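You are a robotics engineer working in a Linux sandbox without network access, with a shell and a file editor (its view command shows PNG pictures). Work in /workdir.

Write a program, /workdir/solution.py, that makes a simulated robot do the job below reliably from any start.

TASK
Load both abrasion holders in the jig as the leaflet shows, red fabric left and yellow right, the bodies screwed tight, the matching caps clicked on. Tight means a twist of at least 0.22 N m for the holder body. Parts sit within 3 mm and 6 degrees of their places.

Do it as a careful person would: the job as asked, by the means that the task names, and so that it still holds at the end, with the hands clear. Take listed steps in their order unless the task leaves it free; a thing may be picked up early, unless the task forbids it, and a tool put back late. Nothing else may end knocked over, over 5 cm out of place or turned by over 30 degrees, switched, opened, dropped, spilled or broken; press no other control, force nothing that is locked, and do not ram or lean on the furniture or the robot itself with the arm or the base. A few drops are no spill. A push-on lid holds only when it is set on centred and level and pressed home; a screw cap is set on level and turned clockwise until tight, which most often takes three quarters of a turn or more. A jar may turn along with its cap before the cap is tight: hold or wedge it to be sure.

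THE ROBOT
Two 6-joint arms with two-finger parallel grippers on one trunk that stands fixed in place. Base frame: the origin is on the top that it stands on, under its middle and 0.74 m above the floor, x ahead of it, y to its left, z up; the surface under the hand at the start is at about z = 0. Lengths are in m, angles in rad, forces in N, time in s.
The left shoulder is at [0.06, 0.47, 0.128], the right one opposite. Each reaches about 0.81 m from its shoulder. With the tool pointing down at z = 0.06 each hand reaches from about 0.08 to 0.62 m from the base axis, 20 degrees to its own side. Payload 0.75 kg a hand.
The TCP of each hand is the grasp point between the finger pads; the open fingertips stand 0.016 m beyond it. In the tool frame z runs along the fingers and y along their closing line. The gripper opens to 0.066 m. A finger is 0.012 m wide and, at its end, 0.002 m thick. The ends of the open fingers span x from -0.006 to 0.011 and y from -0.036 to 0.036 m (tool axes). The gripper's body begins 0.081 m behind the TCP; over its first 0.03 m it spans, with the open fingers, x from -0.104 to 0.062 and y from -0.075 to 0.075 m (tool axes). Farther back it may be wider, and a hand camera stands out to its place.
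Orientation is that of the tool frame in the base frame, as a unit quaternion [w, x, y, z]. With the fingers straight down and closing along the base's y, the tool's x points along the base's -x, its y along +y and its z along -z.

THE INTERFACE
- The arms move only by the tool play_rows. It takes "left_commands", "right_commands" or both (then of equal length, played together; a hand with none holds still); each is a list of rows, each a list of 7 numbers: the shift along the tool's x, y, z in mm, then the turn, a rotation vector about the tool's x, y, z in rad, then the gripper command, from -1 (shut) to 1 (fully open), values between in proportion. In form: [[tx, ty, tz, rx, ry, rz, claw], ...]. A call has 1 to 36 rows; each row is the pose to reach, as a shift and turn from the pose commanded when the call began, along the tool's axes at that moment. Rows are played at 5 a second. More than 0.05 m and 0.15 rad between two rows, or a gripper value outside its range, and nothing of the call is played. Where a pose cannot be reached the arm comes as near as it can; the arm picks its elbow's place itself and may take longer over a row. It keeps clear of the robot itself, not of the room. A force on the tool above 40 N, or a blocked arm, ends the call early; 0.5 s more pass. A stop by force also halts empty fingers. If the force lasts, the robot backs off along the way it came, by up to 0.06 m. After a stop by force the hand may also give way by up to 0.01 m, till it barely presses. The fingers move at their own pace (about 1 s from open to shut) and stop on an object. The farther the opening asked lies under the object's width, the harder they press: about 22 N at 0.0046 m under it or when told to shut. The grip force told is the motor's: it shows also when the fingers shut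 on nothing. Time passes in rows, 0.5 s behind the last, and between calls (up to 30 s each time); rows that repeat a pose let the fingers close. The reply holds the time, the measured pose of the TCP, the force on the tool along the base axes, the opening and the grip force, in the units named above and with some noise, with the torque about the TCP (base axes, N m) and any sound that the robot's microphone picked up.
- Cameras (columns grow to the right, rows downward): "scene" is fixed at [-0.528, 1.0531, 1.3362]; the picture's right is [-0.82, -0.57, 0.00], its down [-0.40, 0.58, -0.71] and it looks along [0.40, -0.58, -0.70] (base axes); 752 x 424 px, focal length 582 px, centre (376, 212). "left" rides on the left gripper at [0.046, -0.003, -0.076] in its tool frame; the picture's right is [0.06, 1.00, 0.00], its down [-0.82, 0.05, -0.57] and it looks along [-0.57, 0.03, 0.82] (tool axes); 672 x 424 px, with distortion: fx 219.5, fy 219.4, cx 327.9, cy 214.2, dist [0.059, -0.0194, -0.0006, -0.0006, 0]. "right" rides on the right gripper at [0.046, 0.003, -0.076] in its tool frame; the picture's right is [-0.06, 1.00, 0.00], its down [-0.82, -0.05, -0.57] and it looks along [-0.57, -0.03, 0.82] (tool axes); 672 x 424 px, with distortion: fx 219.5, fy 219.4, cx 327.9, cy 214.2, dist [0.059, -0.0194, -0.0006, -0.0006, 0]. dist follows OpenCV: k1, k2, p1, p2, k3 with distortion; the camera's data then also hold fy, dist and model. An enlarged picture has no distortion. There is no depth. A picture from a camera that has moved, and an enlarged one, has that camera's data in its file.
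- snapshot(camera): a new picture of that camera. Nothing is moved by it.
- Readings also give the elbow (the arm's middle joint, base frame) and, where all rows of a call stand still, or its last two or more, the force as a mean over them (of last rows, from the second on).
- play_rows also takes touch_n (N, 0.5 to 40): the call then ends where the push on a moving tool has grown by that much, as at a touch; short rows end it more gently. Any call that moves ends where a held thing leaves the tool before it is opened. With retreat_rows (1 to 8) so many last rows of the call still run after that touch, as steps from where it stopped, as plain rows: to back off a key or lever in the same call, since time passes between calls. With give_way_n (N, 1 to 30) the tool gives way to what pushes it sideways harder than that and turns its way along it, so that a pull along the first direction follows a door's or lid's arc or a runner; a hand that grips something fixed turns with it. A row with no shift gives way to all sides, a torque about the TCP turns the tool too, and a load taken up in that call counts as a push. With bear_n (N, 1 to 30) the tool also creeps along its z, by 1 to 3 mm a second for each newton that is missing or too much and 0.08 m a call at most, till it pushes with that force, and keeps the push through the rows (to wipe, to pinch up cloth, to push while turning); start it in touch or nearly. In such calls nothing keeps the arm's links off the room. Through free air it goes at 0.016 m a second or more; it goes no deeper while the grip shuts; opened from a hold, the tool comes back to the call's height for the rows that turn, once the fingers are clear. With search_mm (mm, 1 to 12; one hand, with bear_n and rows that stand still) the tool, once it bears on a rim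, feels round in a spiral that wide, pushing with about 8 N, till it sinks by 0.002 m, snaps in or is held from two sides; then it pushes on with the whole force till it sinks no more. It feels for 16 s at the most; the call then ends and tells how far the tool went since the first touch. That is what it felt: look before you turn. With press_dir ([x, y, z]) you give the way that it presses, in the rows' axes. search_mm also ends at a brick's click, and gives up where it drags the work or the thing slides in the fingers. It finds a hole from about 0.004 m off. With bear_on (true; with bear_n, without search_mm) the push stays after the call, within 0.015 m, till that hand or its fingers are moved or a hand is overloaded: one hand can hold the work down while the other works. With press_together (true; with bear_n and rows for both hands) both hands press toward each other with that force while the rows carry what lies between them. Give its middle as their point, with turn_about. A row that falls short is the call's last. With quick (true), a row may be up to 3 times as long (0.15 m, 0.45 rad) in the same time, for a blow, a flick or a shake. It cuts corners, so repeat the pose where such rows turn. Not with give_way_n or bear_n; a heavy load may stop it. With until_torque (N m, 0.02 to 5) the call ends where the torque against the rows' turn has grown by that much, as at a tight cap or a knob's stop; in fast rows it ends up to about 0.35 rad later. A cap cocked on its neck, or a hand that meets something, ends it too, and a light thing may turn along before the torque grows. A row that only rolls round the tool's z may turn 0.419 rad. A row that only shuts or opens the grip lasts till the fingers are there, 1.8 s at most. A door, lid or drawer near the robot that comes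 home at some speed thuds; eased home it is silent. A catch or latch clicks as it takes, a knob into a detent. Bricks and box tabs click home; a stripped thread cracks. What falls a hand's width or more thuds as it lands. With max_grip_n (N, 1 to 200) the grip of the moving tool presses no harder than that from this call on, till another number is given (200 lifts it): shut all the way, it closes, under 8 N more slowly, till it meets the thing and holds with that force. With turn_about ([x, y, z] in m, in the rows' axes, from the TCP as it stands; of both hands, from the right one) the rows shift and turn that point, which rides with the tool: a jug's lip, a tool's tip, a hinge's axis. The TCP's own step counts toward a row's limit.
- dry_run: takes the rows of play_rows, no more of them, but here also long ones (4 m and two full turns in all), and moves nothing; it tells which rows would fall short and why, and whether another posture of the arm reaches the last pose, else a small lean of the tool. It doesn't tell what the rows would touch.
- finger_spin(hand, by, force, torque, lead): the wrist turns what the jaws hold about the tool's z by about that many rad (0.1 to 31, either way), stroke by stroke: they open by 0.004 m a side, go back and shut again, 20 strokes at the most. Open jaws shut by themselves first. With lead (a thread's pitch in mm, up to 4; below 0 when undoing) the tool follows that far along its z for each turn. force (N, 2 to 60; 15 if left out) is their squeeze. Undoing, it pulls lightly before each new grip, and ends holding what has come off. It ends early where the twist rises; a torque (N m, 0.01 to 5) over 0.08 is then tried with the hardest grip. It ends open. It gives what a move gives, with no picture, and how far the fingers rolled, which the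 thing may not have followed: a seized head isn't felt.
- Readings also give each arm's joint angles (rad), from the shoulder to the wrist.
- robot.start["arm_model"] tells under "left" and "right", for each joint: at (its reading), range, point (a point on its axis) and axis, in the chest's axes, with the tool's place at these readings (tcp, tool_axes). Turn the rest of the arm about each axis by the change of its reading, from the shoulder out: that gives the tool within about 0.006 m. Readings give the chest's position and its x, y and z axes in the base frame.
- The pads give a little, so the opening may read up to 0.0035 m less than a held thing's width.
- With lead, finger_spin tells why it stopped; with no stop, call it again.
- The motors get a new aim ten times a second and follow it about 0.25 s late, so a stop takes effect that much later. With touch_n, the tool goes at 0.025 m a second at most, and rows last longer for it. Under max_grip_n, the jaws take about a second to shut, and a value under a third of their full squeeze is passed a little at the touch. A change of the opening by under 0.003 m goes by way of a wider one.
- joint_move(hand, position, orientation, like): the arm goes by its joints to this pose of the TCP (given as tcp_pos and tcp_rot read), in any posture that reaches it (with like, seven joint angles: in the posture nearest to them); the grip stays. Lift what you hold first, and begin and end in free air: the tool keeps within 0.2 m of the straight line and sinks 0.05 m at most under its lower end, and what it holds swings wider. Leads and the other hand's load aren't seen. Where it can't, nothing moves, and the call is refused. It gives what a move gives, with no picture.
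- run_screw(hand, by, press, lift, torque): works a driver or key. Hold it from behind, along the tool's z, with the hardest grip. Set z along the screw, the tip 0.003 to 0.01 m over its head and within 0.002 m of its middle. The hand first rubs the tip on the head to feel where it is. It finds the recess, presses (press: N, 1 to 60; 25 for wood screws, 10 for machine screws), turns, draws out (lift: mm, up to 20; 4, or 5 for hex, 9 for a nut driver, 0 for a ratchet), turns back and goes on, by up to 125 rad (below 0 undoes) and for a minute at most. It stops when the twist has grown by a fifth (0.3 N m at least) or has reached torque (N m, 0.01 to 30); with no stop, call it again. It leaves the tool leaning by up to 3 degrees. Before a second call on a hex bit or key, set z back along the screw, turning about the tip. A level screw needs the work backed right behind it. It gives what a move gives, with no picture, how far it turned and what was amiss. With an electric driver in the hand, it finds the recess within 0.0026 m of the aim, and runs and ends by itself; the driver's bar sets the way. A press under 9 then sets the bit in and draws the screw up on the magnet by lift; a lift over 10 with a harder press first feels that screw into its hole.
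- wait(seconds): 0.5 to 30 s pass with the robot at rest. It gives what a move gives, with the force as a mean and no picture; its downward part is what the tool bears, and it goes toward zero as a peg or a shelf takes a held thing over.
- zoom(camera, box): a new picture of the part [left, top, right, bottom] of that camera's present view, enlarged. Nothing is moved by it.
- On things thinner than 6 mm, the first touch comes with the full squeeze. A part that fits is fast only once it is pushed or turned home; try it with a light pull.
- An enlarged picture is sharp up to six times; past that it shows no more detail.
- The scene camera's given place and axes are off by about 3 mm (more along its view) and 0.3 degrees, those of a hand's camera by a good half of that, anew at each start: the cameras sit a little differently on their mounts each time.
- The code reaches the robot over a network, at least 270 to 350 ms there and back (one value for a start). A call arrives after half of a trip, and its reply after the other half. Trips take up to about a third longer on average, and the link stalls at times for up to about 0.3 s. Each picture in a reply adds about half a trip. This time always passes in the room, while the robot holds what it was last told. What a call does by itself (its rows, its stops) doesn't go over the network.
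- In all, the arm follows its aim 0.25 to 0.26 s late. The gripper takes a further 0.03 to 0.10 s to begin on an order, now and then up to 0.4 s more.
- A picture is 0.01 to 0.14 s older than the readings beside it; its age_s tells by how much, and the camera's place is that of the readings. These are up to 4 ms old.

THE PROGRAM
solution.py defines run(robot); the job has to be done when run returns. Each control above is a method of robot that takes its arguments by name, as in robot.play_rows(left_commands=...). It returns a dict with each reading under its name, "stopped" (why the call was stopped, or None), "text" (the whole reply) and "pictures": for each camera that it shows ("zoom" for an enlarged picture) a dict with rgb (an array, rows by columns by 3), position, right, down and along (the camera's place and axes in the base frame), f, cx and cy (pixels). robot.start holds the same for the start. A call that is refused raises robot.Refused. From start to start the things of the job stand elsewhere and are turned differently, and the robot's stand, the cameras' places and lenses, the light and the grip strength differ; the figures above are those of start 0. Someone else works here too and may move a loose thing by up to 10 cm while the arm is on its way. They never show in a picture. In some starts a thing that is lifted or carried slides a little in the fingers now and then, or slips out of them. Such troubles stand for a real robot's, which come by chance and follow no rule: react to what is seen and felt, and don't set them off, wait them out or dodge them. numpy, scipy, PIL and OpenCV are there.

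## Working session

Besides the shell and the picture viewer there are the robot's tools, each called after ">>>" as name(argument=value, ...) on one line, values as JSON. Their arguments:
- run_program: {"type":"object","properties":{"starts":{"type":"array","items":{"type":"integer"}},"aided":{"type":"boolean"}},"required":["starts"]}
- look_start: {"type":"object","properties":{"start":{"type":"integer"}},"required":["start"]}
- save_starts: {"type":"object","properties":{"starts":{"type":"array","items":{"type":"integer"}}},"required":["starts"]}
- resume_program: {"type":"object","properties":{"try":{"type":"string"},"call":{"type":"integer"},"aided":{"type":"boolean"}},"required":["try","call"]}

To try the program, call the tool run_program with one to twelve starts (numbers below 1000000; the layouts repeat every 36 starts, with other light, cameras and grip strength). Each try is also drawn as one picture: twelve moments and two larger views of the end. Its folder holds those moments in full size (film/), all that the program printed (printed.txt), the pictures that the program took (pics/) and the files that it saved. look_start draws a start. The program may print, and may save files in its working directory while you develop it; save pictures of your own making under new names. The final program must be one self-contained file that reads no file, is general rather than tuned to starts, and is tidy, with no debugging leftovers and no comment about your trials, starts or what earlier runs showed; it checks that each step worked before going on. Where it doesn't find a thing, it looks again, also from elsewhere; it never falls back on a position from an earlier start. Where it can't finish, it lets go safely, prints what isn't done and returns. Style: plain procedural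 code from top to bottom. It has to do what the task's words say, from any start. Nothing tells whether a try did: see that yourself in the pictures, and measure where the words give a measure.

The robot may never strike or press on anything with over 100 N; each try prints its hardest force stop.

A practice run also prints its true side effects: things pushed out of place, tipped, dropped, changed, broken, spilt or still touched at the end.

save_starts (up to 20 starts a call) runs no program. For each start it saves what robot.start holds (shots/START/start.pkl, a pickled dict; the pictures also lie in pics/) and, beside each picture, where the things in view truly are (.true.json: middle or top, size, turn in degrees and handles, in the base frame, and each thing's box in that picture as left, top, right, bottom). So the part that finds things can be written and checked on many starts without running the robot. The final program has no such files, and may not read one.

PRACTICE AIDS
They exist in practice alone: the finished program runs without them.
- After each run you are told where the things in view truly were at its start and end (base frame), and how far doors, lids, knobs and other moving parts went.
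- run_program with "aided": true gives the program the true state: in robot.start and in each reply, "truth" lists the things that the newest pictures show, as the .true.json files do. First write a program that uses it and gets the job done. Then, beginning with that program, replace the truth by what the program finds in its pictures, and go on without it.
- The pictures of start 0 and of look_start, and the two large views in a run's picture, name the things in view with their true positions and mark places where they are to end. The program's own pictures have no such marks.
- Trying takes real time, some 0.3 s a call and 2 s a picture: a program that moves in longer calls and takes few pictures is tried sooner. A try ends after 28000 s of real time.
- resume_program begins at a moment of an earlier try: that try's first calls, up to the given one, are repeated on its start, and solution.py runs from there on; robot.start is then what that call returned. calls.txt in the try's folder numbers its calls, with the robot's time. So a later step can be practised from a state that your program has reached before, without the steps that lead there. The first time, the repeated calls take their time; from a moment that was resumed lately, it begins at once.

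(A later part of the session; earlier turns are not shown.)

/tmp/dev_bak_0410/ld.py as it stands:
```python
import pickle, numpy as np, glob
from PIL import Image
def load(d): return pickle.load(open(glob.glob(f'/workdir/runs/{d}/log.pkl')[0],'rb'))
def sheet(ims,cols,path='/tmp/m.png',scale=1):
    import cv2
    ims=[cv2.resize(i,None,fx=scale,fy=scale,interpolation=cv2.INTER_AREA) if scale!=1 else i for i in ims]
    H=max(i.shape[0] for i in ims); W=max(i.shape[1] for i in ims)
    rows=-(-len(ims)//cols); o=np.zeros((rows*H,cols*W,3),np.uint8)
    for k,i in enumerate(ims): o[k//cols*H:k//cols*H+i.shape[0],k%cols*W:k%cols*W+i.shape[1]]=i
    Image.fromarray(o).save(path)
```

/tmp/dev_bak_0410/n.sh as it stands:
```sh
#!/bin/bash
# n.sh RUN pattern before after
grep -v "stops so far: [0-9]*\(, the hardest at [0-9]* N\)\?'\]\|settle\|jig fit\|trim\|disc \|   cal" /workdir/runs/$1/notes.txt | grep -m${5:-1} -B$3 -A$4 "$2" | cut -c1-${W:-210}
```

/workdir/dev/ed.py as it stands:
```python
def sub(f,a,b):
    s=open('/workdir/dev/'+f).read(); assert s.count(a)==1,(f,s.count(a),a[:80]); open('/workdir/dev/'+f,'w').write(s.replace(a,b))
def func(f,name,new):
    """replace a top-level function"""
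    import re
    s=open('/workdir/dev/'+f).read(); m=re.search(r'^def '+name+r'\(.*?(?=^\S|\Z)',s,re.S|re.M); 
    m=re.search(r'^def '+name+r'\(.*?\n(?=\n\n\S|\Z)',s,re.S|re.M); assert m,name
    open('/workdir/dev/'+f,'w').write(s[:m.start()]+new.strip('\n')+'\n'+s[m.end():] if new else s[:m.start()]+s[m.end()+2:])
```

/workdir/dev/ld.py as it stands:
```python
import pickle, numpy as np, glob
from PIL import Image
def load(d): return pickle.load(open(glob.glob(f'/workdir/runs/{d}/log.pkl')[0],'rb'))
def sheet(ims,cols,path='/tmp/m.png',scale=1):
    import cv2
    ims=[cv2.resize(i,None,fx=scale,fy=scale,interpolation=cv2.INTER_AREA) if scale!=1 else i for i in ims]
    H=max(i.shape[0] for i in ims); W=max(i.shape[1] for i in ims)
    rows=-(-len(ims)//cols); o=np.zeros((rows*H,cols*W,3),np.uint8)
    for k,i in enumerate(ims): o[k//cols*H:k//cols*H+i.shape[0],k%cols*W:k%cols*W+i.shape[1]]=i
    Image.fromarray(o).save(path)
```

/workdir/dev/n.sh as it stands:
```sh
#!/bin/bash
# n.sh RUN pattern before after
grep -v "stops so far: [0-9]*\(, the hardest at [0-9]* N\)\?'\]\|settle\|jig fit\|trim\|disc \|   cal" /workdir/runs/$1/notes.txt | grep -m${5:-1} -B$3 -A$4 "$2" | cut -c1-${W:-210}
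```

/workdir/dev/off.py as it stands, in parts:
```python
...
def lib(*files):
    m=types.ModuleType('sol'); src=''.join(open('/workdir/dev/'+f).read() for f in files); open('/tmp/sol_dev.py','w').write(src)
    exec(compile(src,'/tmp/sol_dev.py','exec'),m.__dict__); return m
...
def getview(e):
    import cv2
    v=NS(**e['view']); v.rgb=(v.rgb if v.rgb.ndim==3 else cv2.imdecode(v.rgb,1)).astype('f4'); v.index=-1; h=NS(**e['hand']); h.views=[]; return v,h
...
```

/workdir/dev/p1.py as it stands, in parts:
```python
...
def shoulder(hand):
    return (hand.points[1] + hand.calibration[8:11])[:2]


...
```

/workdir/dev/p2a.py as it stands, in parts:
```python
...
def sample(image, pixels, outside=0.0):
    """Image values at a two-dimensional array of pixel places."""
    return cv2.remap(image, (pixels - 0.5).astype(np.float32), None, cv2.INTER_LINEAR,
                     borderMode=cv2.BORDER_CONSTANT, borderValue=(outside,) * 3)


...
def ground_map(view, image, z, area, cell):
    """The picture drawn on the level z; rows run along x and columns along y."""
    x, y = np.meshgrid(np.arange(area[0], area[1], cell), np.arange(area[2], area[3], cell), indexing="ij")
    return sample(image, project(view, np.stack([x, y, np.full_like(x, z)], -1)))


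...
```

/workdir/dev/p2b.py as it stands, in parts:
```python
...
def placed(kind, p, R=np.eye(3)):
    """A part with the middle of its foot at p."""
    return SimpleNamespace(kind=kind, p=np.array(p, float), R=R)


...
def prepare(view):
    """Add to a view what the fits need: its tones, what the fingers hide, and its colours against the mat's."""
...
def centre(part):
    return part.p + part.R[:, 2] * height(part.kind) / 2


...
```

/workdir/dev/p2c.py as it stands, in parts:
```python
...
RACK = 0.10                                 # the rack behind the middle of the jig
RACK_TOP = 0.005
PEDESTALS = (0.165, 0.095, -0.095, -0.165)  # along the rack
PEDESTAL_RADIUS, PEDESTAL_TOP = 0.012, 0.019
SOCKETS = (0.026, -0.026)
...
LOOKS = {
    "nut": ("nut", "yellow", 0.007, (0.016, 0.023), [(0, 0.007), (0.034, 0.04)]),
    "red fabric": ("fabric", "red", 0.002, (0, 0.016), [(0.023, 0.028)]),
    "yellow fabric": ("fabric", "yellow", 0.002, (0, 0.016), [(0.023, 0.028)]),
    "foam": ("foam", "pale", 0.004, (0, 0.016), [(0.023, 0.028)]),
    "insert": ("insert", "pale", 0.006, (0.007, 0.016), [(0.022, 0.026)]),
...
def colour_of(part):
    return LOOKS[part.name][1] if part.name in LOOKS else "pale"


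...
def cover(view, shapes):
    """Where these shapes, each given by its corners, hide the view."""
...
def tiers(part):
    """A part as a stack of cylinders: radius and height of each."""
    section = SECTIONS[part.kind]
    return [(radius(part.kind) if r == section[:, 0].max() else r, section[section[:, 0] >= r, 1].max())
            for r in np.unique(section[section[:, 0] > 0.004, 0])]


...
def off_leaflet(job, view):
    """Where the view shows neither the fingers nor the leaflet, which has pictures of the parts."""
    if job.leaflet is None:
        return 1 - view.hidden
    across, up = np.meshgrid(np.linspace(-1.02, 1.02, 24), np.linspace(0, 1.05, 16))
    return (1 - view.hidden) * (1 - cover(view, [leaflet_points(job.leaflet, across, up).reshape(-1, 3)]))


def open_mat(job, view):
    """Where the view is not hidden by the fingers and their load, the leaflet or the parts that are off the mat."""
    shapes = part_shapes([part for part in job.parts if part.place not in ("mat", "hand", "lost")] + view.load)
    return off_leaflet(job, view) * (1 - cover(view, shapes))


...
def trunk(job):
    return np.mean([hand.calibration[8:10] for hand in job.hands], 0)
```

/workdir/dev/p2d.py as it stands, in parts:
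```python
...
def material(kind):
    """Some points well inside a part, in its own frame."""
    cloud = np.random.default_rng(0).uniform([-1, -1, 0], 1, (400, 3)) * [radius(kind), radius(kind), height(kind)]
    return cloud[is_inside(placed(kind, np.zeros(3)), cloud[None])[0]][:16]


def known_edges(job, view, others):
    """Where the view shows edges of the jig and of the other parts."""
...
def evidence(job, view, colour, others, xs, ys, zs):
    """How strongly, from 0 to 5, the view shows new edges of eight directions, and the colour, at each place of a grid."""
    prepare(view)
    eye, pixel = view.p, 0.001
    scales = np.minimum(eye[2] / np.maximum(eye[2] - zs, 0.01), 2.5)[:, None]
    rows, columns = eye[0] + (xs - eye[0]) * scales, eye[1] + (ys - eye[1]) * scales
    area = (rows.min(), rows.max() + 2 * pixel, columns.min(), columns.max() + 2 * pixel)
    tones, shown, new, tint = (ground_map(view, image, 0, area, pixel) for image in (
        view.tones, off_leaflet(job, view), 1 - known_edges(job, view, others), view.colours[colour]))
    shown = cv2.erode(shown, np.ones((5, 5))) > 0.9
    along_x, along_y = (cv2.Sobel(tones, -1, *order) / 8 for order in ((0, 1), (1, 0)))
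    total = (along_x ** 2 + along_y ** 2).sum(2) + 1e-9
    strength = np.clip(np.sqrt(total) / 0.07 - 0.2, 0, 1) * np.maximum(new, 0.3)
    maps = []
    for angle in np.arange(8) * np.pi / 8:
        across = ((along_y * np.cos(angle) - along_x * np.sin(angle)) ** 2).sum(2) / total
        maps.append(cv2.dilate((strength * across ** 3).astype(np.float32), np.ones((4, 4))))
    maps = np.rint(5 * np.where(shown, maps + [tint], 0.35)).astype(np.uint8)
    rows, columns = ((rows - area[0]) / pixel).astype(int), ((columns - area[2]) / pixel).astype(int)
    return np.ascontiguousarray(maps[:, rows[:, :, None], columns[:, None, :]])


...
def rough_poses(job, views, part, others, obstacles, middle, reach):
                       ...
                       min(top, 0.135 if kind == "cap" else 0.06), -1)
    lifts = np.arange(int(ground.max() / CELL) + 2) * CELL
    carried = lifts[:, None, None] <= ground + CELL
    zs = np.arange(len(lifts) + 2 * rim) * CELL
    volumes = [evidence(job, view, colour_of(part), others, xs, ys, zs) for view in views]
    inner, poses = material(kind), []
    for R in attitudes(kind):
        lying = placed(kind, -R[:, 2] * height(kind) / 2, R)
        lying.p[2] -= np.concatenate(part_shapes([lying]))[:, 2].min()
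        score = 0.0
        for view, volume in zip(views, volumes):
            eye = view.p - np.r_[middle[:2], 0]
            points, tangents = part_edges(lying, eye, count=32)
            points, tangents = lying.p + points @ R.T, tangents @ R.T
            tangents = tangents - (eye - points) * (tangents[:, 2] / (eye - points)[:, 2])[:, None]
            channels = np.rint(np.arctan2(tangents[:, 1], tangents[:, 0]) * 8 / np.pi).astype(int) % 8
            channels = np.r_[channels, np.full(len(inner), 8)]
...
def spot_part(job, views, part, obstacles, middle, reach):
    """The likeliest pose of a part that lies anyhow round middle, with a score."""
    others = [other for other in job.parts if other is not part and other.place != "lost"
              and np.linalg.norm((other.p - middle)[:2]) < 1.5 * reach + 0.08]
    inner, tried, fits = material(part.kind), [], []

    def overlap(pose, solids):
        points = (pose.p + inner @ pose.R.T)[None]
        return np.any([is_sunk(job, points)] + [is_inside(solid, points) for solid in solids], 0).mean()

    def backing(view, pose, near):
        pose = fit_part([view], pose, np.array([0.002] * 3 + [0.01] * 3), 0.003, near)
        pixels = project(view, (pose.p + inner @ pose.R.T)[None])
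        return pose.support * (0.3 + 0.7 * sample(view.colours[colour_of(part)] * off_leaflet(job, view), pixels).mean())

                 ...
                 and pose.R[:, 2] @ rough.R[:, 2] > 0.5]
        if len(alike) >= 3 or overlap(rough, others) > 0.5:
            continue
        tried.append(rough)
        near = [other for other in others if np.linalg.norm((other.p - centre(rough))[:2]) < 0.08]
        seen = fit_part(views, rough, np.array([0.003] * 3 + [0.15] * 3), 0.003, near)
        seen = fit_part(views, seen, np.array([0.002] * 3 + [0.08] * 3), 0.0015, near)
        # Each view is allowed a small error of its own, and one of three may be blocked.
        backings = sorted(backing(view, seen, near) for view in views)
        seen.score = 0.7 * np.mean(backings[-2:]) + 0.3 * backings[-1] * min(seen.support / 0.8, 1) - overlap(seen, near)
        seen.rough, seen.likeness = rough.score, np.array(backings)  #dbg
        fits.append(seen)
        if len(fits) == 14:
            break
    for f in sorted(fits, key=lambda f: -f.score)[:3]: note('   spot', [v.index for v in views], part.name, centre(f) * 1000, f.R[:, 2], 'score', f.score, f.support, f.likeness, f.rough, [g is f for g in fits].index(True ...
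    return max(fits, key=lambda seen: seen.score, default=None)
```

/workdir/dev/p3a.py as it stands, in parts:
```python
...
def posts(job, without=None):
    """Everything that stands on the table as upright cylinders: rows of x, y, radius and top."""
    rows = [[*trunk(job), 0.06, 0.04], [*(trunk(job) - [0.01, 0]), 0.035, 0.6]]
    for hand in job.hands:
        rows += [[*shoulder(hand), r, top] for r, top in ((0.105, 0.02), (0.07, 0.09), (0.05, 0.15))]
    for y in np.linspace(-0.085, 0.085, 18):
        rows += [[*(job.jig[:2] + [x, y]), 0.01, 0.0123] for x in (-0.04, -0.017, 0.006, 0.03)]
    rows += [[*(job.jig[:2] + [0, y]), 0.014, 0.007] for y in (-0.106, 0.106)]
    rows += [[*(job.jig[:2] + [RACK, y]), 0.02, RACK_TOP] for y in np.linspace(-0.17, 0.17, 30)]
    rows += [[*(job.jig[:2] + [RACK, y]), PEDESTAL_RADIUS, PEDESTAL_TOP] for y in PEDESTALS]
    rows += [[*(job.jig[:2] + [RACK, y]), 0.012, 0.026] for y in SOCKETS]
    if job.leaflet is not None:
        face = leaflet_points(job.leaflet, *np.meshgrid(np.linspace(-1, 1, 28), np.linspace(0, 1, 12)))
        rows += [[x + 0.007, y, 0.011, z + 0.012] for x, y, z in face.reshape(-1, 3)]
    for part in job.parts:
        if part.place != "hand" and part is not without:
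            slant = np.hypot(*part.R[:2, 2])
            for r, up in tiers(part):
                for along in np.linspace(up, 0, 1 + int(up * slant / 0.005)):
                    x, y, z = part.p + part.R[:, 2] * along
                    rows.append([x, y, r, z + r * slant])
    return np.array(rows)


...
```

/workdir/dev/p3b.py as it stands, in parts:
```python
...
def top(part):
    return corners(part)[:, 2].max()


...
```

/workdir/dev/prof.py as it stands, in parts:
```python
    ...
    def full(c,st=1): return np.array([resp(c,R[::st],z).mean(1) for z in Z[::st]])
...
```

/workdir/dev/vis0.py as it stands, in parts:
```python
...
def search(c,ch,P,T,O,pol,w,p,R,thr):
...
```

```bash
cd /workdir/dev; W=200 ./n.sh 030_start118 "^!! \|^pick\|^set \|^found\|^survey\|^== " 0 0 200 | grep -v "^--" | tail -60
```

```text
set in right nut -1 yaw 1.27 0.0 t 170.7
!! trouble the right arm was stopped (stopped in row 13 (right hand): the held thing left the tool; the commanded pose is now the measured one)
found nut mat [ 229.65 -275.2     6.95] [0. 0. 1.] [([0.209, -0.276, 0.007], 0)]
pick right nut [ 229.65 -275.2     0.  ] yaw 0.87 -0.0 room 32.3 t 238.7
set in right nut -1 yaw 1.14 -0.0 t 287.3
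== checkpoint 118 red fabric t 314.0
pick right red fabric [379. -26.  19.] yaw 1.92 -0.0 room 5.98 t 314.0
set in right red fabric 1 yaw 0.17 -0.0 t 331.5
== checkpoint 152 yellow fabric t 390.7
pick left yellow fabric [379. 158.  19.] yaw -0.87 -0.0 room 5.22 t 390.7
set in left yellow fabric -1 yaw 0.87 -0.0 t 406.7
== checkpoint 180 foam t 449.2
pick left foam [383. 226.  19.] yaw -0.7 -0.0 room 7.0 t 449.2
set in left foam 1 yaw -0.87 -0.0 t 467.5
== checkpoint 205 foam t 497.9
pick right foam [ 383. -104.   19.] yaw 1.05 -0.0 room 7.0 t 497.9
set in right foam -1 yaw 0.87 0.0 t 520.0
== checkpoint 233 insert t 554.9
pick left insert [378.88 350.43  -1.21] yaw -0.35 -0.0 room 36.29 t 554.9
set in left insert 1 yaw -0.87 -0.0 t 577.2
== checkpoint 253 insert t 595.1
pick right insert [ 172.54 -134.22   -0.84] yaw 1.22 -0.0 room 31.13 t 595.1
set in right insert -1 yaw 0.87 0.0 t 618.0
!! trouble the right arm was stopped (stopped in row 13 (right hand): the held thing left the tool; the commanded pose is now the measured one)
found insert mat [246.66 -59.25   9.2 ] [0. 0. 1.] [([0.226, -0.061, 0.009], 0)]
pick right insert [246.66 -59.25   0.  ] yaw 1.05 -0.0 room 7.2 t 672.6
set in right insert -1 yaw 0.87 0.0 t 708.9
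== checkpoint 300 body t 727.8
pick left body [106.81 169.71  -1.  ] yaw -1.57 -0.0 room 31.1 t 727.8
set in left body 1 yaw -0.87 0.0 t 751.9
== checkpoint 367 body t 912.4
pick right body [ 255.21 -179.42    1.2 ] yaw 1.05 -0.0 room 27.93 t 912.4
set in right body -1 yaw 0.87 0.0 t 934.3
!! trouble the right arm was stopped (stopped in row 13 (right hand): the held thing left the tool; the commanded pose is now the measured one)
found body loose [290.01 -77.5   19.49] [ 0.7   0.52 -0.49] [([0.269, -0.08, 0.02], 121)]
pick right body [275.73 -88.17  29.6 ] yaw 0.64 -0.0 room 14.16 t 994.6
set down right body [167.5  62.5   0. ] yaw 1.75 room 11.97 t 1030.0
found body loose [195.8  105.23  20.46] [-0.78  0.36 -0.51] [([0.262, 0.11, 0.037], 0), ([0.174, 0.104, 0.02], 121)]
pick left body [211.82  97.95  30.98] yaw -0.43 -0.0 room 10.07 t 1121.1
set down left body [167.5  62.5   0. ] yaw -1.4 room 15.76 t 1157.9
found body loose [165.85  73.08  22.13] [-0.09  0.86 -0.5 ] [([0.262, 0.11, 0.037], 0), ([0.144, 0.071, 0.02], 121)]
pick right body [167.73  55.46  32.43] yaw 1.68 -0.0 room 22.6 t 1233.9
set down right body [167.5  62.5   0. ] yaw 1.75 room 13.03 t 1269.9
found body loose [169.9   87.45  19.42] [-0.11  0.86 -0.5 ] [([0.262, 0.11, 0.037], 0), ([0.149, 0.086, 0.02], 121)]
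pick right body [172.26  69.88  29.71] yaw 1.7 -0.0 room 18.89 t 1367.4
set down right body [167.5  62.5   0. ] yaw 1.75 room 12.17 t 1407.0
found body loose [118.6  112.28  19.32] [ 0.8   0.34 -0.5 ] [([0.098, 0.11, 0.02], 121)]
pick left body [102.26 105.34  29.57] yaw 0.4 -0.0 room 30.03 t 1502.5
set down left body [167.5  62.5   0. ] yaw -1.4 room 15.76 t 1536.2
!! trouble the left arm was stopped (out of reach)
set down left body [167.5  62.5   0. ] yaw -1.4 room 15.76 t 1562.2
!! trouble the left arm was stopped (out of reach)
found body loose [170.64  53.32  20.04] [ 0.11 -0.87 -0.49] [([0.262, 0.11, 0.037], 0), ([0.151, 0.053, 0.02], 121)]
pick left body [168.37  71.06  30.06] yaw -1.44 -0.0 room 20.79 t 1644.5
set down left body [167.5  62.5   0. ] yaw -1.4 room 15.76 t 1683.9
!! trouble the left arm was stopped (out of reach)
!! trouble a pose is beyond a joint's range
!! trouble a pose is beyond a joint's range
!! trouble a pose is beyond a joint's range
!! trouble a pose is beyond a joint's range
```

```bash
cd /workdir/dev; W=420 ./n.sh 030_start118 "t 1536.2" 0 16 1; echo ....; W=420 ./n.sh 030_start118 "t 1683.9" 0 22 1; grep -n "SECTIONS = " -A 16 p2b.py
```

```text
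set down left body [167.5  62.5   0. ] yaw -1.4 room 15.76 t 1536.2
   slid? 0.53 0.74 0.22 0.32 [-2.66 -1.1   5.84] 0.27
   held 540 body 0.74 0.73 [-2.66 -1.1   5.84] 2.37
   reply 542 1560.9 ["left hand out of reach, approached as far as the arm can: row 3 (row 3: the arm can't take that pose from this posture; short by 0.008 m and 0.017 rad)"]
!! trouble the left arm was stopped (out of reach)
set down left body [167.5  62.5   0. ] yaw -1.4 room 15.76 t 1562.2
   anchor 1568.4 [  1.97   0.13   1.6  -31.28   0.2   31.74] [  2.88   2.48   2.91 -72.11  -2.33  71.25] []
   held 547 body 0.73 0.75 [-0.06 -0.02 -0.06] 2.37
   reply 549 1579.4 ["left hand out of reach, approached as far as the arm can: row 4 (row 4: the arm can't take that pose from this posture; short by 0.012 m and 0.017 rad)"]
   reply 552 1585.6 ["left hand out of reach, approached as far as the arm can: row 3 (row 3: the arm can't take that pose from this posture; short by 0.005 m and 0.035 rad)"]
!! trouble the left arm was stopped (out of reach)
   anchor 1591.3 [ -1.01   0.2    2.14 -47.31  -4.05  57.63] [  1.7    0.53   2.66 -47.09  -2.06  48.17] []
   spot [556, 558, 560] body [171.64  53.81  13.  ] [ 0.11 -0.58 -0.81] score 0.73 0.75 [0.75 0.77 0.83] 0.94 0
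   spot [556, 558, 560] body [171.77  54.09  19.27] [ 0.18 -0.85 -0.5 ] score 0.72 0.73 [0.73 0.74 0.74] 0.94 1
   spot [556, 558, 560] body [171.65  54.15  19.28] [ 0.17 -0.85 -0.5 ] score 0.71 0.73 [0.73 0.73 0.73] 0.93 2
   spot [564, 567, 570] body [170.64  53.32  20.04] [ 0.11 -0.87 -0.49] score 0.53 0.52 [0.51 0.56 0.62] 0.93 1
   spot [564, 567, 570] body [172.92  54.31  20.92] [ 0.27 -0.83 -0.49] score 0.46 0.45 [0.38 0.42 0.6 ] 0.94 0
....
set down left body [167.5  62.5   0. ] yaw -1.4 room 15.76 t 1683.9
   slid? 0.46 0.69 0.13 0.37 [ 1.1  -0.39  1.25] 0.07
   held 585 body 0.69 0.7 [ 1.1  -0.39  1.25] 2.16
   down [ 1.61 -0.47  0.52]
   reply 591 1714.4 ["left hand out of reach, approached as far as the arm can: row 5 (row 5: the arm can't take that pose from this posture; short by 0.007 m and 0.017 rad)"]
!! trouble the left arm was stopped (out of reach)
!! trouble a pose is beyond a joint's range
!! trouble a pose is beyond a joint's range
!! trouble a pose is beyond a joint's range
!! trouble a pose is beyond a joint's range
6:SECTIONS = {kind: np.array(corners) / 1000 for kind, corners in {
7-    "nut": [(14.3, 0), (25, 0), (25, 8), (22, 8), (22, 13), (20.4, 13.9), (19.6, 13), (19.6, 2.4), (14.3, 2)],
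8-    "fabric": [(0, 0.3), (18.9, 0.3), (18.9, 1.8), (0, 1.8)],
9-    "foam": [(0, 0.4), (18.9, 0.4), (18.9, 3.9), (0, 3.9)],
10-    "insert": [(0, 0.4), (19.1, 0.4), (19.1, 5.7), (18.25, 6.7), (6, 6.7), (6, 16.4), (4.65, 18.4), (0, 18.4)],
11-    "body": [(5.1, 1.4), (25.7, 1.4), (25.7, 15.3), (10.9, 16.1), (10.9, 40.4), (6.1, 41), (5.1, 39.9)],
12-    "spindle": [(0, 0), (4.95, 0), (4.95, 49.5), (8.9, 49.5), (8.9, 53), (4.9, 54.3), (4.9, 90.4), (3.8, 92.2), (0, 92.2)],
13-    "weight": [(5.35, 0.9), (25.85, 0.9), (25.85, 22.5), (24.85, 23.6), (6.35, 23.6), (5.35, 22.5)],
14-    "cap": [(5, 0.1), (8.85, 0.1), (8.85, 14.2), (7.85, 15.9), (0, 15.9), (0, 10), (5, 10)],
15-}.items()}
16-RASTERS = {kind: cv2.erode(cv2.fillPoly(np.zeros((960, 280), np.float32), [np.int32(section * 1e4 + [0, 5])], 1),
17-                           np.ones((5, 5))) for kind, section in SECTIONS.items()}
18-
19-
20-def radius(kind):
21-    return 0.029 if kind == "nut" else SECTIONS[kind][:, 0].max()
22-
```

```bash
cd /workdir/dev; W=330 ./n.sh 030_start120 "no free spot" 14 30 1 | grep -v "spot \[\|cap end"; W=330 ./n.sh 030_start115 "beyond a joint" 8 4 1; python - <<'E'
import pickle,numpy as np
s=pickle.load(open('/workdir/shots/0/start.pkl','rb'))
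for h in ('left','right'): print(np.round(s['arm_model'][h]['range'],2).tolist(), s['arm_model'][h]['at'])
E
```

```text
set in right red cap 1 yaw -0.87 0.0 t 1360.2
   held 588 cap 0.96 0.97 [ 0.46 -0.1   1.99] 0.0
   held 591 cap 0.96 0.95 [ 0.44 -0.11  2.02] 0.0
   lined up 1 [ 0.51 -0.84 -0.49]
   pressed [ 0.44 -0.06 -2.85] [1.4 3.4 4.3] 
   reply 594 1383.3 ['heard: snap']
   pressed [ 1.1   1.22 -0.72] [ 4.9 11.2 16.4] heard: snap
   truth [('red marker cap', [6.0, 48.0], [0.12, 0.136], 0)]
   inspect 596 red cap 0.8 [-0.43 -0.09  0.   -0.   -0.   -0.  ]
== checkpoint 599 yellow cap t 1386.6
pick left yellow cap [345.57  18.15  19.46] yaw -1.75 0.8 room -1.4 t 1386.6
   seen 600 yellow cap 0.74 [-0.63  2.8   0.21] [-0.03 -0.12 -0.99]
   lower [ 0.65  1.01 -0.36]
   gripped yellow cap 16.3 22.2 [ 0.8   1.31 -0.83]
!! trouble there is no free spot for the yellow cap
found yellow cap loose [347.47  17.16  11.28] [ 0.12 -0.17 -0.98] [([0.262, 0.01, 0.128], 0), ([0.352, 0.017, 0.013], 180)]
pick left yellow cap [346.54  18.49  19.06] yaw -1.57 0.8 room -1.72 t 1473.4
   seen 628 yellow cap 0.69 [-0.61 -2.56 -0.27] [ 0.07 -0.2  -0.98]
   lower [-0.13  1.04  0.23]
   gripped yellow cap 17.0 22.4 [ 0.04  2.09 -1.74]
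!! trouble there is no free spot for the yellow cap
found yellow cap loose [347.96  19.23  11.26] [-0.    0.01 -1.  ] [([0.262, 0.01, 0.128], 0), ([0.354, 0.017, 0.013], 180)]
pick left yellow cap [347.96  19.17  19.21] yaw 1.4 -0.6 room -1.97 t 1564.8
   seen 656 yellow cap 0.9 [-0.   -0.03  1.58] [ 0.    0.01 -1.  ]
   lower [ 0.05  1.29 -0.37]
   gripped yellow cap 16.3 22.3 [-0.    1.09 -0.59]
set down left yellow cap [130.   0.   0.] yaw -1.4 room 8.28 t 1593.3
   cap end 711 0.7 1.0 4.07 4.08
   cap end 714 0.18 0.83 4.53 4.49
found red cap loose [109.3  -54.57   8.52] [-0.18 -0.98  0.01] [([0.1, -0.067, 0.009], 90)]
pick left red cap [110.71 -46.75   8.42] yaw -1.75 -0.0 room 3.1 t 1808.1
   seen 718 red cap 0.88 [-3.85  2.97  0.25] [-0.17 -0.99 -0.  ]
   lower [1.34 0.55 1.09]
   gripped red cap 16.8 26.0 [ 1.25  1.14 -0.82]
set in left red cap 1 yaw -1.22 1.57 t 1850.1
!! trouble a pose is beyond a joint's range
set down left red cap [105. -75.   0.] yaw -1.4 room 12.8 t 1853.3
   held 732 cap 0.83 0.83 [ 0.66  0.26 -0.42] 1.59
   down [-0.27 -0.56 -0.62]
   tight route -4.74
[[-3.05, 3.05], [-1.82, 1.22], [0.0, 0.0], [0.03, 3.11], [-3.05, 3.05], [-1.83, 2.2], [-3.05, 3.05]] [0.92153, 0.37525, 0.0, 1.11247, -0.00017, 1.66801, 0.92014]
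[[-3.05, 3.05], [-1.82, 1.22], [0.0, 0.0], [0.03, 3.11], [-3.05, 3.05], [-1.83, 2.2], [-3.05, 3.05]] [0.9053, 0.3166, 0.0, 1.04912, 0.00035, 1.78931, 0.90373]
```

```bash
cd /workdir; cat > /tmp/t.py <<'E'
import glob,re,os
n=0; seen=set()
for f in sorted(glob.glob('/workdir/runs/0[123]*/notes.txt')):
    run=f.split('/')[3]
    L=open(f).read().split('\n'); last=''
    if int(run[:3])<18: continue
    ev=[]
    for i,l in enumerate(L):
        if l.startswith(('set in','set down','pick')): last=l
        if 'left the tool' in l and l.startswith('!!') or 'does not hold' in l:
            nxt=next((x for x in L[i:] if x.startswith('found')),'')
            m=re.findall(r'\], (\d+)\)',nxt)
            ev.append((' '.join(last.split()[:4]), re.search(r'row (\d+)',l).group(1) if 'row' in l else 'hold', nxt.split('[')[0][6:], m[-1:] ))
    n+=1
    if ev: print(run,ev)
print(n)
E
python /tmp/t.py | cut -c1-330
```

```text
019_start3 [('pick left nut [189.88', 'hold', 'nut mat ', ['0'])]
019_start5 [('set in left nut', '9', 'nut loose ', ['11']), ('pick left nut [214.36', 'hold', 'nut mat ', ['0'])]
021_start43 [('set in left nut', '11', 'nut loose ', ['0'])]
022_start11 [('set in right spindle', '20', '', [])]
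023_start15 [('set in right insert', '7', 'insert mat ', ['0'])]
023_start37 [('pick left red fabric', 'hold', 'red fabric loose ', ['0'])]
026_start74 [('set in left nut', '8', 'nut mat ', ['0'])]
026_start79 [('set in right nut', '14', 'nut loose ', ['10'])]
027_start84 [('pick left nut [166.92', 'hold', 'nut mat ', ['0'])]
027_start85 [('set in left body', '9', 'body mat ', ['0'])]
027_start87 [('pick right nut [102.85', '6', 'nut mat ', ['0']), ('set in right weight', '9', 'weight mat ', ['0'])]
028_start108 [('set in right insert', '10', 'insert mat ', ['0'])]
029_start112 [('pick left insert [250.62', 'hold', 'insert mat ', ['0'])]
029_start114 [('pick left nut [262.06', 'hold', 'nut mat ', ['0']), ('set in left red', 'hold', 'red cap loose ', ['0'])]
029_start74 [('set in right nut', '11', 'nut loose ', ['11'])]
030_start114 [('set in right weight', '9', 'weight mat ', ['0'])]
030_start118 [('set in right nut', '13', 'nut mat ', ['0']), ('set in right insert', '13', 'insert mat ', ['0']), ('set in right body', '13', 'body loose ', ['121'])]
030_start119 [('set in left body', '14', 'body loose ', [])]
97
```

```bash
cd /workdir/dev; cat > /tmp/t.py <<'E'
from off import *
import re
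for run in '019_start5 021_start43 023_start15 026_start74 026_start79 027_start85 027_start87 028_start108 029_start74 030_start114 030_start118 030_start119'.split():
    try: L=load(run)['log']
    except Exception as e: print(run,e); continue
    N=open(f'/workdir/runs/{run}/notes.txt').read().split('\n')
    for i,l in enumerate(N):
        if l.startswith('   reply') and 'left the tool' in l:
            k=int(l.split()[1])-1; e=L[k]
            prev=next(x for x in L[k-1::-1] if x.get('kind')=='move')
            f=next((x for x in N[i:] if x.startswith('found')),'')
            m=re.search(r'\[([^\]]*)\]',f); at=np.array([float(x) for x in m.group(1).split()])
            a,b=prev['pose'][0]*1000,e['pose'][0]*1000; u=(b-a)[:2]; d=np.linalg.norm(u); u/=d+1e-9
            o=(at-b)[:2]
            print(run,f[6:16],re.search(r'row (\d+)',l).group(1),'of',e['n'],'dt %.1f'%(e['r']['t']-prev['r']['t']),'moved %.0f'%d,'z %.0f'%b[2],'along %.0f aside %.0f'%(o@u,np.cross(u,o)))
E
PYTHONPATH=.:$PYTHONPATH python /tmp/t.py 2>&1 | grep -v Deprec | cut -c1-200
```

```text
  print(run,f[6:16],re.search(r'row (\d+)',l).group(1),'of',e['n'],'dt %.1f'%(e['r']['t']-prev['r']['t']),'moved %.0f'%d,'z %.0f'%b[2],'along %.0f aside %.0f'%(o@u,np.cross(u,o)))
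019_start5 nut loose  9 of 18 dt 2.7 moved 103 z 59 along -25 aside 1
021_start43 nut loose  11 of 13 dt 3.1 moved 7 z 59 along -8 aside 5
023_start15 insert mat 7 of 18 dt 2.4 moved 39 z 70 along -49 aside -9
026_start74 nut mat [3 8 of 23 dt 2.7 moved 70 z 64 along -70 aside -1
026_start79 nut loose  14 of 29 dt 12.6 moved 205 z 85 along -16 aside -8
027_start85 body mat [ 9 of 24 dt 2.7 moved 93 z 75 along -114 aside -1
027_start87 nut mat [1 6 of 6 dt 2.8 moved 4 z 45 along -0 aside -3
027_start87 weight mat 9 of 32 dt 3.0 moved 3 z 162 along -0 aside -27
028_start108 insert mat 10 of 18 dt 2.8 moved 103 z 63 along -85 aside 7
029_start74 nut loose  11 of 30 dt 3.1 moved 131 z 72 along -15 aside 4
030_start114 weight mat 9 of 27 dt 2.9 moved 4 z 153 along -3 aside 8
030_start118 nut mat [  13 of 28 dt 3.7 moved 191 z 85 along -107 aside -3
030_start118 insert mat 13 of 19 dt 3.5 moved 184 z 66 along -79 aside -12
030_start118 body loose 13 of 20 dt 3.5 moved 184 z 64 along -74 aside -19
030_start119 body loose 14 of 18 dt 3.8 moved 157 z 85 along 81 aside 68
```

```bash
cd /workdir/dev; cat t24.py | head -70; grep -n "def prepare" -A 32 p2b.py
```

```text
"""finder benchmark: t24.py part nparts runs..."""
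from off import *
import pickle,re,time
S=lib('p1.py','p2a.py','p2b.py','p2c.py','p2d.py','p3a.py','p3b.py')
k=0
for run in sys.argv[3:]:
    try: L=load(run)['log']
    except Exception as x: print(run,x); continue
    ck=sorted(glob.glob(f'/workdir/runs/{run}/ck*.pkl'))[0]; J=pickle.load(open(ck,'rb'))
    N=open(f'/workdir/runs/{run}/notes.txt').read().split('\n'); seen=set()
    for e in L:
        if e.get('kind')!='find' or not e['views']: continue
        key=(tuple((e['spot'][:2]/.03).round()),e['size'] is None)
        if key in seen: continue
        seen.add(key); k+=1
        if k%int(sys.argv[2])!=int(sys.argv[1]): continue
        idx=[i for i,l in enumerate(N) if l.startswith(f"   spot {e['views']}")]
        if not idx: continue
        name=re.search(r'\] ([a-z ]+) \[',N[idx[0]]).group(1); old=N[idx[0]].split(name)[1]
        tr=next((l[l.index('[('):] for l in N[idx[0]:idx[0]+14] if l.startswith('found') and '[(' in l),'')
        job=pickle.loads(e['job']); job.leaflet=J.leaflet
        c=[p for p in job.parts if p.name==name and p.place in('lost','loose')]
        part=c[0] if c else S.placed(S.LOOKS[name][0] if name in S.LOOKS else name,np.zeros(3)); part.name=name
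        V=[]
        for i in e['views']:
            v,h=getview(L[i]); 
            if L[i].get('fits'): v.p,v.R=L[i]['fits'][-1]['pose']
            V.append(v)
        t0=time.process_time(); S.TEXT.clear()
        f=S.spot_part(job,V,part,job.obstacles,e['spot'],0.012 if e['size'] else .12)
        o=re.findall(r'\[([^\]]*)\]',old)
        print(run[1:3]+'_'+run[9:],e['views'][0],'Z' if e['size'] else 'W',name[:9],'old',np.array(o[0].split(),float).round().astype(int),np.array(o[1].split(),float).round(1),old.split('score')[1].split()[0],'| new',*(((S.centre(f)*1000).round().astype(int),f.R[:,2].round(1),round(f.score,2),f.likeness.round(2)) if f else ()),tr[:70],flush=True)
80:def prepare(view):
81-    """Add to a view what the fits need: its tones, what the fingers hide, and its colours against the mat's."""
82-    if hasattr(view, "tones"):
83-        return
84-    view.tones = cv2.GaussianBlur(np.log(view.rgb + 15), (0, 0), 0.7)
85-    view.hidden = finger_mask(view)
86-    light = view.tones[..., 1]
87-    red, blue = view.tones[..., 0] - light, view.tones[..., 2] - light
88-    mat = (view.hidden == 0) & (red < -0.09) & (blue < -0.01)
89-    if mat.sum() < 500:
90-        mat = view.hidden == 0
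91-    light, red, blue = (channel - np.median(channel[mat][::7]) for channel in (light, red, blue))
92-
93-    def ramp(values, zero, one):
94-        return np.clip((values - zero) / (one - zero), 0, 1)
95-
96-    grey = ramp(red, 0.06, 0.13) * ramp(red, 0.5, 0.4) * ramp(blue, -0.18, -0.08) * ramp(blue, 0.4, 0.3)
97-    view.brass = ramp(view.tones[..., 0] - view.tones[..., 2], 0.15, 0.45)
98-    warm = ramp(red, 0.04, 0.12) * ramp(red, 0.75, 0.6)
99-    view.colours = {"red": ramp(red, 0.45, 0.7),
100-                    "yellow": warm * ramp(blue, -0.08, -0.2),
101-                    "glossy yellow": warm * ramp(blue - 0.4 * np.maximum(light, 0), -0.07, -0.17),
102-                    "pale": grey * ramp(light, -0.5, -0.25),
103-                    "black": np.maximum(grey * ramp(light, 0.5, 0.0), ramp(light, -0.4, -0.7) * ramp(red, 0.5, 0.4))}
104-
105-
106-def free_edges(view, part, others, floor):
107-    """The part's edges that show in the view: points in the part's frame, and tangents in the world."""
108-    prepare(view)
109-    points, tangents = part_edges(part, view.p, others)
110-    world = part.p + points @ part.R.T
111-    pixels = project(view, world)
112-    free = in_picture(view, pixels) & (world[:, 2] > floor)
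```

```bash
cd /workdir/dev; mkdir -p old4; cp p*.py old4/; cat > /tmp/e.py <<'E'
from ed import *
# ---- dark fixtures
sub('p2c.py','''def open_mat(job, view):''','''def dark_posts(job):
    """The trunk, the arms' bases and the rack as upright cylinders: rows of x, y, radius and top."""
    rows = [[*trunk(job), 0.06, 0.04], [*(trunk(job) - [0.01, 0]), 0.035, 0.6]]
    for hand in job.hands:
        rows += [[*shoulder(hand), r, top] for r, top in ((0.105, 0.02), (0.07, 0.09), (0.05, 0.15))]
    rows += [[*(job.jig[:2] + [RACK, y]), 0.02, RACK_TOP] for y in np.linspace(-0.17, 0.17, 30)]
    rows += [[*(job.jig[:2] + [RACK, y]), PEDESTAL_RADIUS, PEDESTAL_TOP] for y in PEDESTALS]
    return rows + [[*(job.jig[:2] + [RACK, y]), 0.012, 0.026] for y in SOCKETS]


def tint(job, view, colour):
    """Where the view shows a colour. Black says little on what is dark anyway."""
    prepare(view)
    if colour != "black":
        return view.colours[colour]
    shapes = [cylinder(r, up) + [x, y, 0] for x, y, r, up in dark_posts(job)]
    return view.colours[colour] * (1 - 0.7 * cover(view, shapes))


def open_mat(job, view):''')
func('p2c.py','part_shapes','''def cylinder(r, up):
    angles = np.linspace(0, 2 * np.pi, 16, endpoint=False)
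    return np.concatenate([np.c_[r * np.cos(angles), r * np.sin(angles), np.full(16, z)] for z in (0, up)])


def part_shapes(parts):
    return [part.p + cylinder(r, up) @ part.R.T for part in parts for r, up in tiers(part)]
''')
sub('p3a.py','''    rows = [[*trunk(job), 0.06, 0.04], [*(trunk(job) - [0.01, 0]), 0.035, 0.6]]
    for hand in job.hands:
        rows += [[*shoulder(hand), r, top] for r, top in ((0.105, 0.02), (0.07, 0.09), (0.05, 0.15))]
''','''    rows = dark_posts(job)
''')
sub('p3a.py','''    rows += [[*(job.jig[:2] + [RACK, y]), 0.02, RACK_TOP] for y in np.linspace(-0.17, 0.17, 30)]
    rows += [[*(job.jig[:2] + [RACK, y]), PEDESTAL_RADIUS, PEDESTAL_TOP] for y in PEDESTALS]
    rows += [[*(job.jig[:2] + [RACK, y]), 0.012, 0.026] for y in SOCKETS]
''','')
sub('p2d.py','''    tones, shown, new, tint = (ground_map(view, image, 0, area, pixel) for image in (
        view.tones, off_leaflet(job, view), 1 - known_edges(job, view, others), view.colours[colour]))''','''    tones, shown, new, coloured = (ground_map(view, image, 0, area, pixel) for image in (
        view.tones, off_leaflet(job, view), 1 - known_edges(job, view, others), tint(job, view, colour)))''')
sub('p2d.py','maps + [tint]','maps + [coloured]')
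sub('p2d.py','''    inner, tried, fits = material(part.kind), [], []
''','''    inner, tried, fits = material(part.kind), [], []
    tints = [tint(job, view, colour_of(part)) * off_leaflet(job, view) for view in views]
''')
sub('p2d.py','''    def backing(view, pose, near):''','''    def backing(view, coloured, pose, near):''')
sub('p2d.py','''sample(view.colours[colour_of(part)] * off_leaflet(job, view), pixels).mean())''','''sample(coloured, pixels).mean())''')
sub('p2d.py','''sorted(backing(view, seen, near) for view in views)''','''sorted(backing(view, coloured, seen, near) for view, coloured in zip(views, tints))''')
E
PYTHONPATH=.:$PYTHONPATH python /tmp/e.py
cat > t28.py <<'E'
"""t28.py RUN name first last: best candidate per tile in survey views first..last"""
from off import *
import pickle,time
S=lib('p1.py','p2a.py','p2b.py','p2c.py','p2d.py','p3a.py','p3b.py')
run,name,a,b=sys.argv[1:5]; a,b=int(a),int(b)
L=load(run)['log']
ck=max((f for f in glob.glob(f'/workdir/runs/{run}/ck*.pkl')),key=lambda f:int(f.split('ck')[-1][:-4])); job=pickle.load(open(ck,'rb'))
e=next(x for x in L[a::-1] if x.get('kind')=='find'); job.parts=[p for p in pickle.loads(e['job']).parts if p.place!='lost']
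V=[getview(x)[0] for x in L[a:b+1] if 'view' in x]
part=S.placed(S.LOOKS[name][0] if name in S.LOOKS else name,np.zeros(3)); part.name,part.place=name,'lost'
for middle in [np.array([x, y, 0.0]) for x in (0.06, 0.26, 0.46) for y in np.linspace(-0.5, 0.5, 6)]:
    t0=time.process_time()
    nearest = sorted(V, key=lambda view: np.linalg.norm((view.p + 0.25 * view.p[2] * view.R[:, 2] - middle)[:2]))
    f=S.spot_part(job,nearest[:3],part,S.posts(job),middle,0.11)
    print(middle[:2],*(((S.centre(f)*1000).round().astype(int),f.R[:,2].round(1),round(f.score,2),f.likeness.round(2)) if f else ()),round(time.process_time()-t0,1),flush=True)
E
python t28.py 030_start119 body 346 384
```

```text
[ 0.06 -0.5 ] [  16 -608   35] [-0.1 -0.6  0.8] 0.43 [0.   0.   0.67] 12.0
[ 0.06 -0.3 ] [ 156 -209   15] [-0.4  0.3 -0.9] 0.44 [0.45 0.67 0.73] 16.1
[ 0.06 -0.1 ] [31  1 43] [-0.3  0.8  0.5] 0.28 [0.   0.31 0.31] 12.1
[0.06 0.1 ] [175  63  20] [-0.8 -0.  -0.6] 0.49 [0.   0.38 0.62] 12.5
[0.06 0.3 ] [-24 408  38] [-0.2 -0.8 -0.5] 0.24 [0.   0.   0.43] 10.1
[0.06 0.5 ] [-27 439  35] [0.  0.9 0.4] 0.43 [0.   0.31 0.59] 12.6
[ 0.26 -0.5 ] [ 196 -609   35] [ 0.  -0.8  0.7] 0.5 [0.   0.41 0.64] 11.6
[ 0.26 -0.3 ] [ 169 -221   35] [ 0.3 -0.5 -0.8] 0.32 [0.   0.   0.57] 12.3
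[ 0.26 -0.1 ] [280 -85  37] [ 0.2 -0.3 -0.9] 0.38 [0.   0.28 0.54] 20.4
[0.26 0.1 ] [186  57  20] [-0.1 -0.5 -0.9] 0.85 [0.22 0.83 0.86] 17.4
[0.26 0.3 ] [154 412  58] [ 0.7 -0.7 -0.2] 0.12 [0.   0.   0.24] 15.5
[0.26 0.5 ] [197 577  33] [-0.   0.8  0.6] 0.28 [0.   0.29 0.33] 13.9
[ 0.46 -0.5 ] [ 502 -607   36] [-0.  -0.8  0.6] 0.49 [0.   0.48 0.59] 11.4
[ 0.46 -0.3 ] [ 385 -192   26] [ 1.   0.  -0.1] 0.45 [0.   0.46 0.5 ] 14.3
[ 0.46 -0.1 ] [ 385 -178   31] [ 1.   0.  -0.1] 0.37 [0.12 0.41 0.44] 20.6
[0.46 0.1 ] [388  27  42] [-1.   0.  -0.1] 0.26 [0.   0.22 0.32] 20.0
[0.46 0.3 ] [439 190  61] [ 1.  -0.1 -0. ] 0.16 [0.   0.12 0.23] 13.1
[0.46 0.5 ] [525 577  26] [ 0.8 -0.6 -0.1] 0.33 [0.   0.07 0.6 ] 8.5
```

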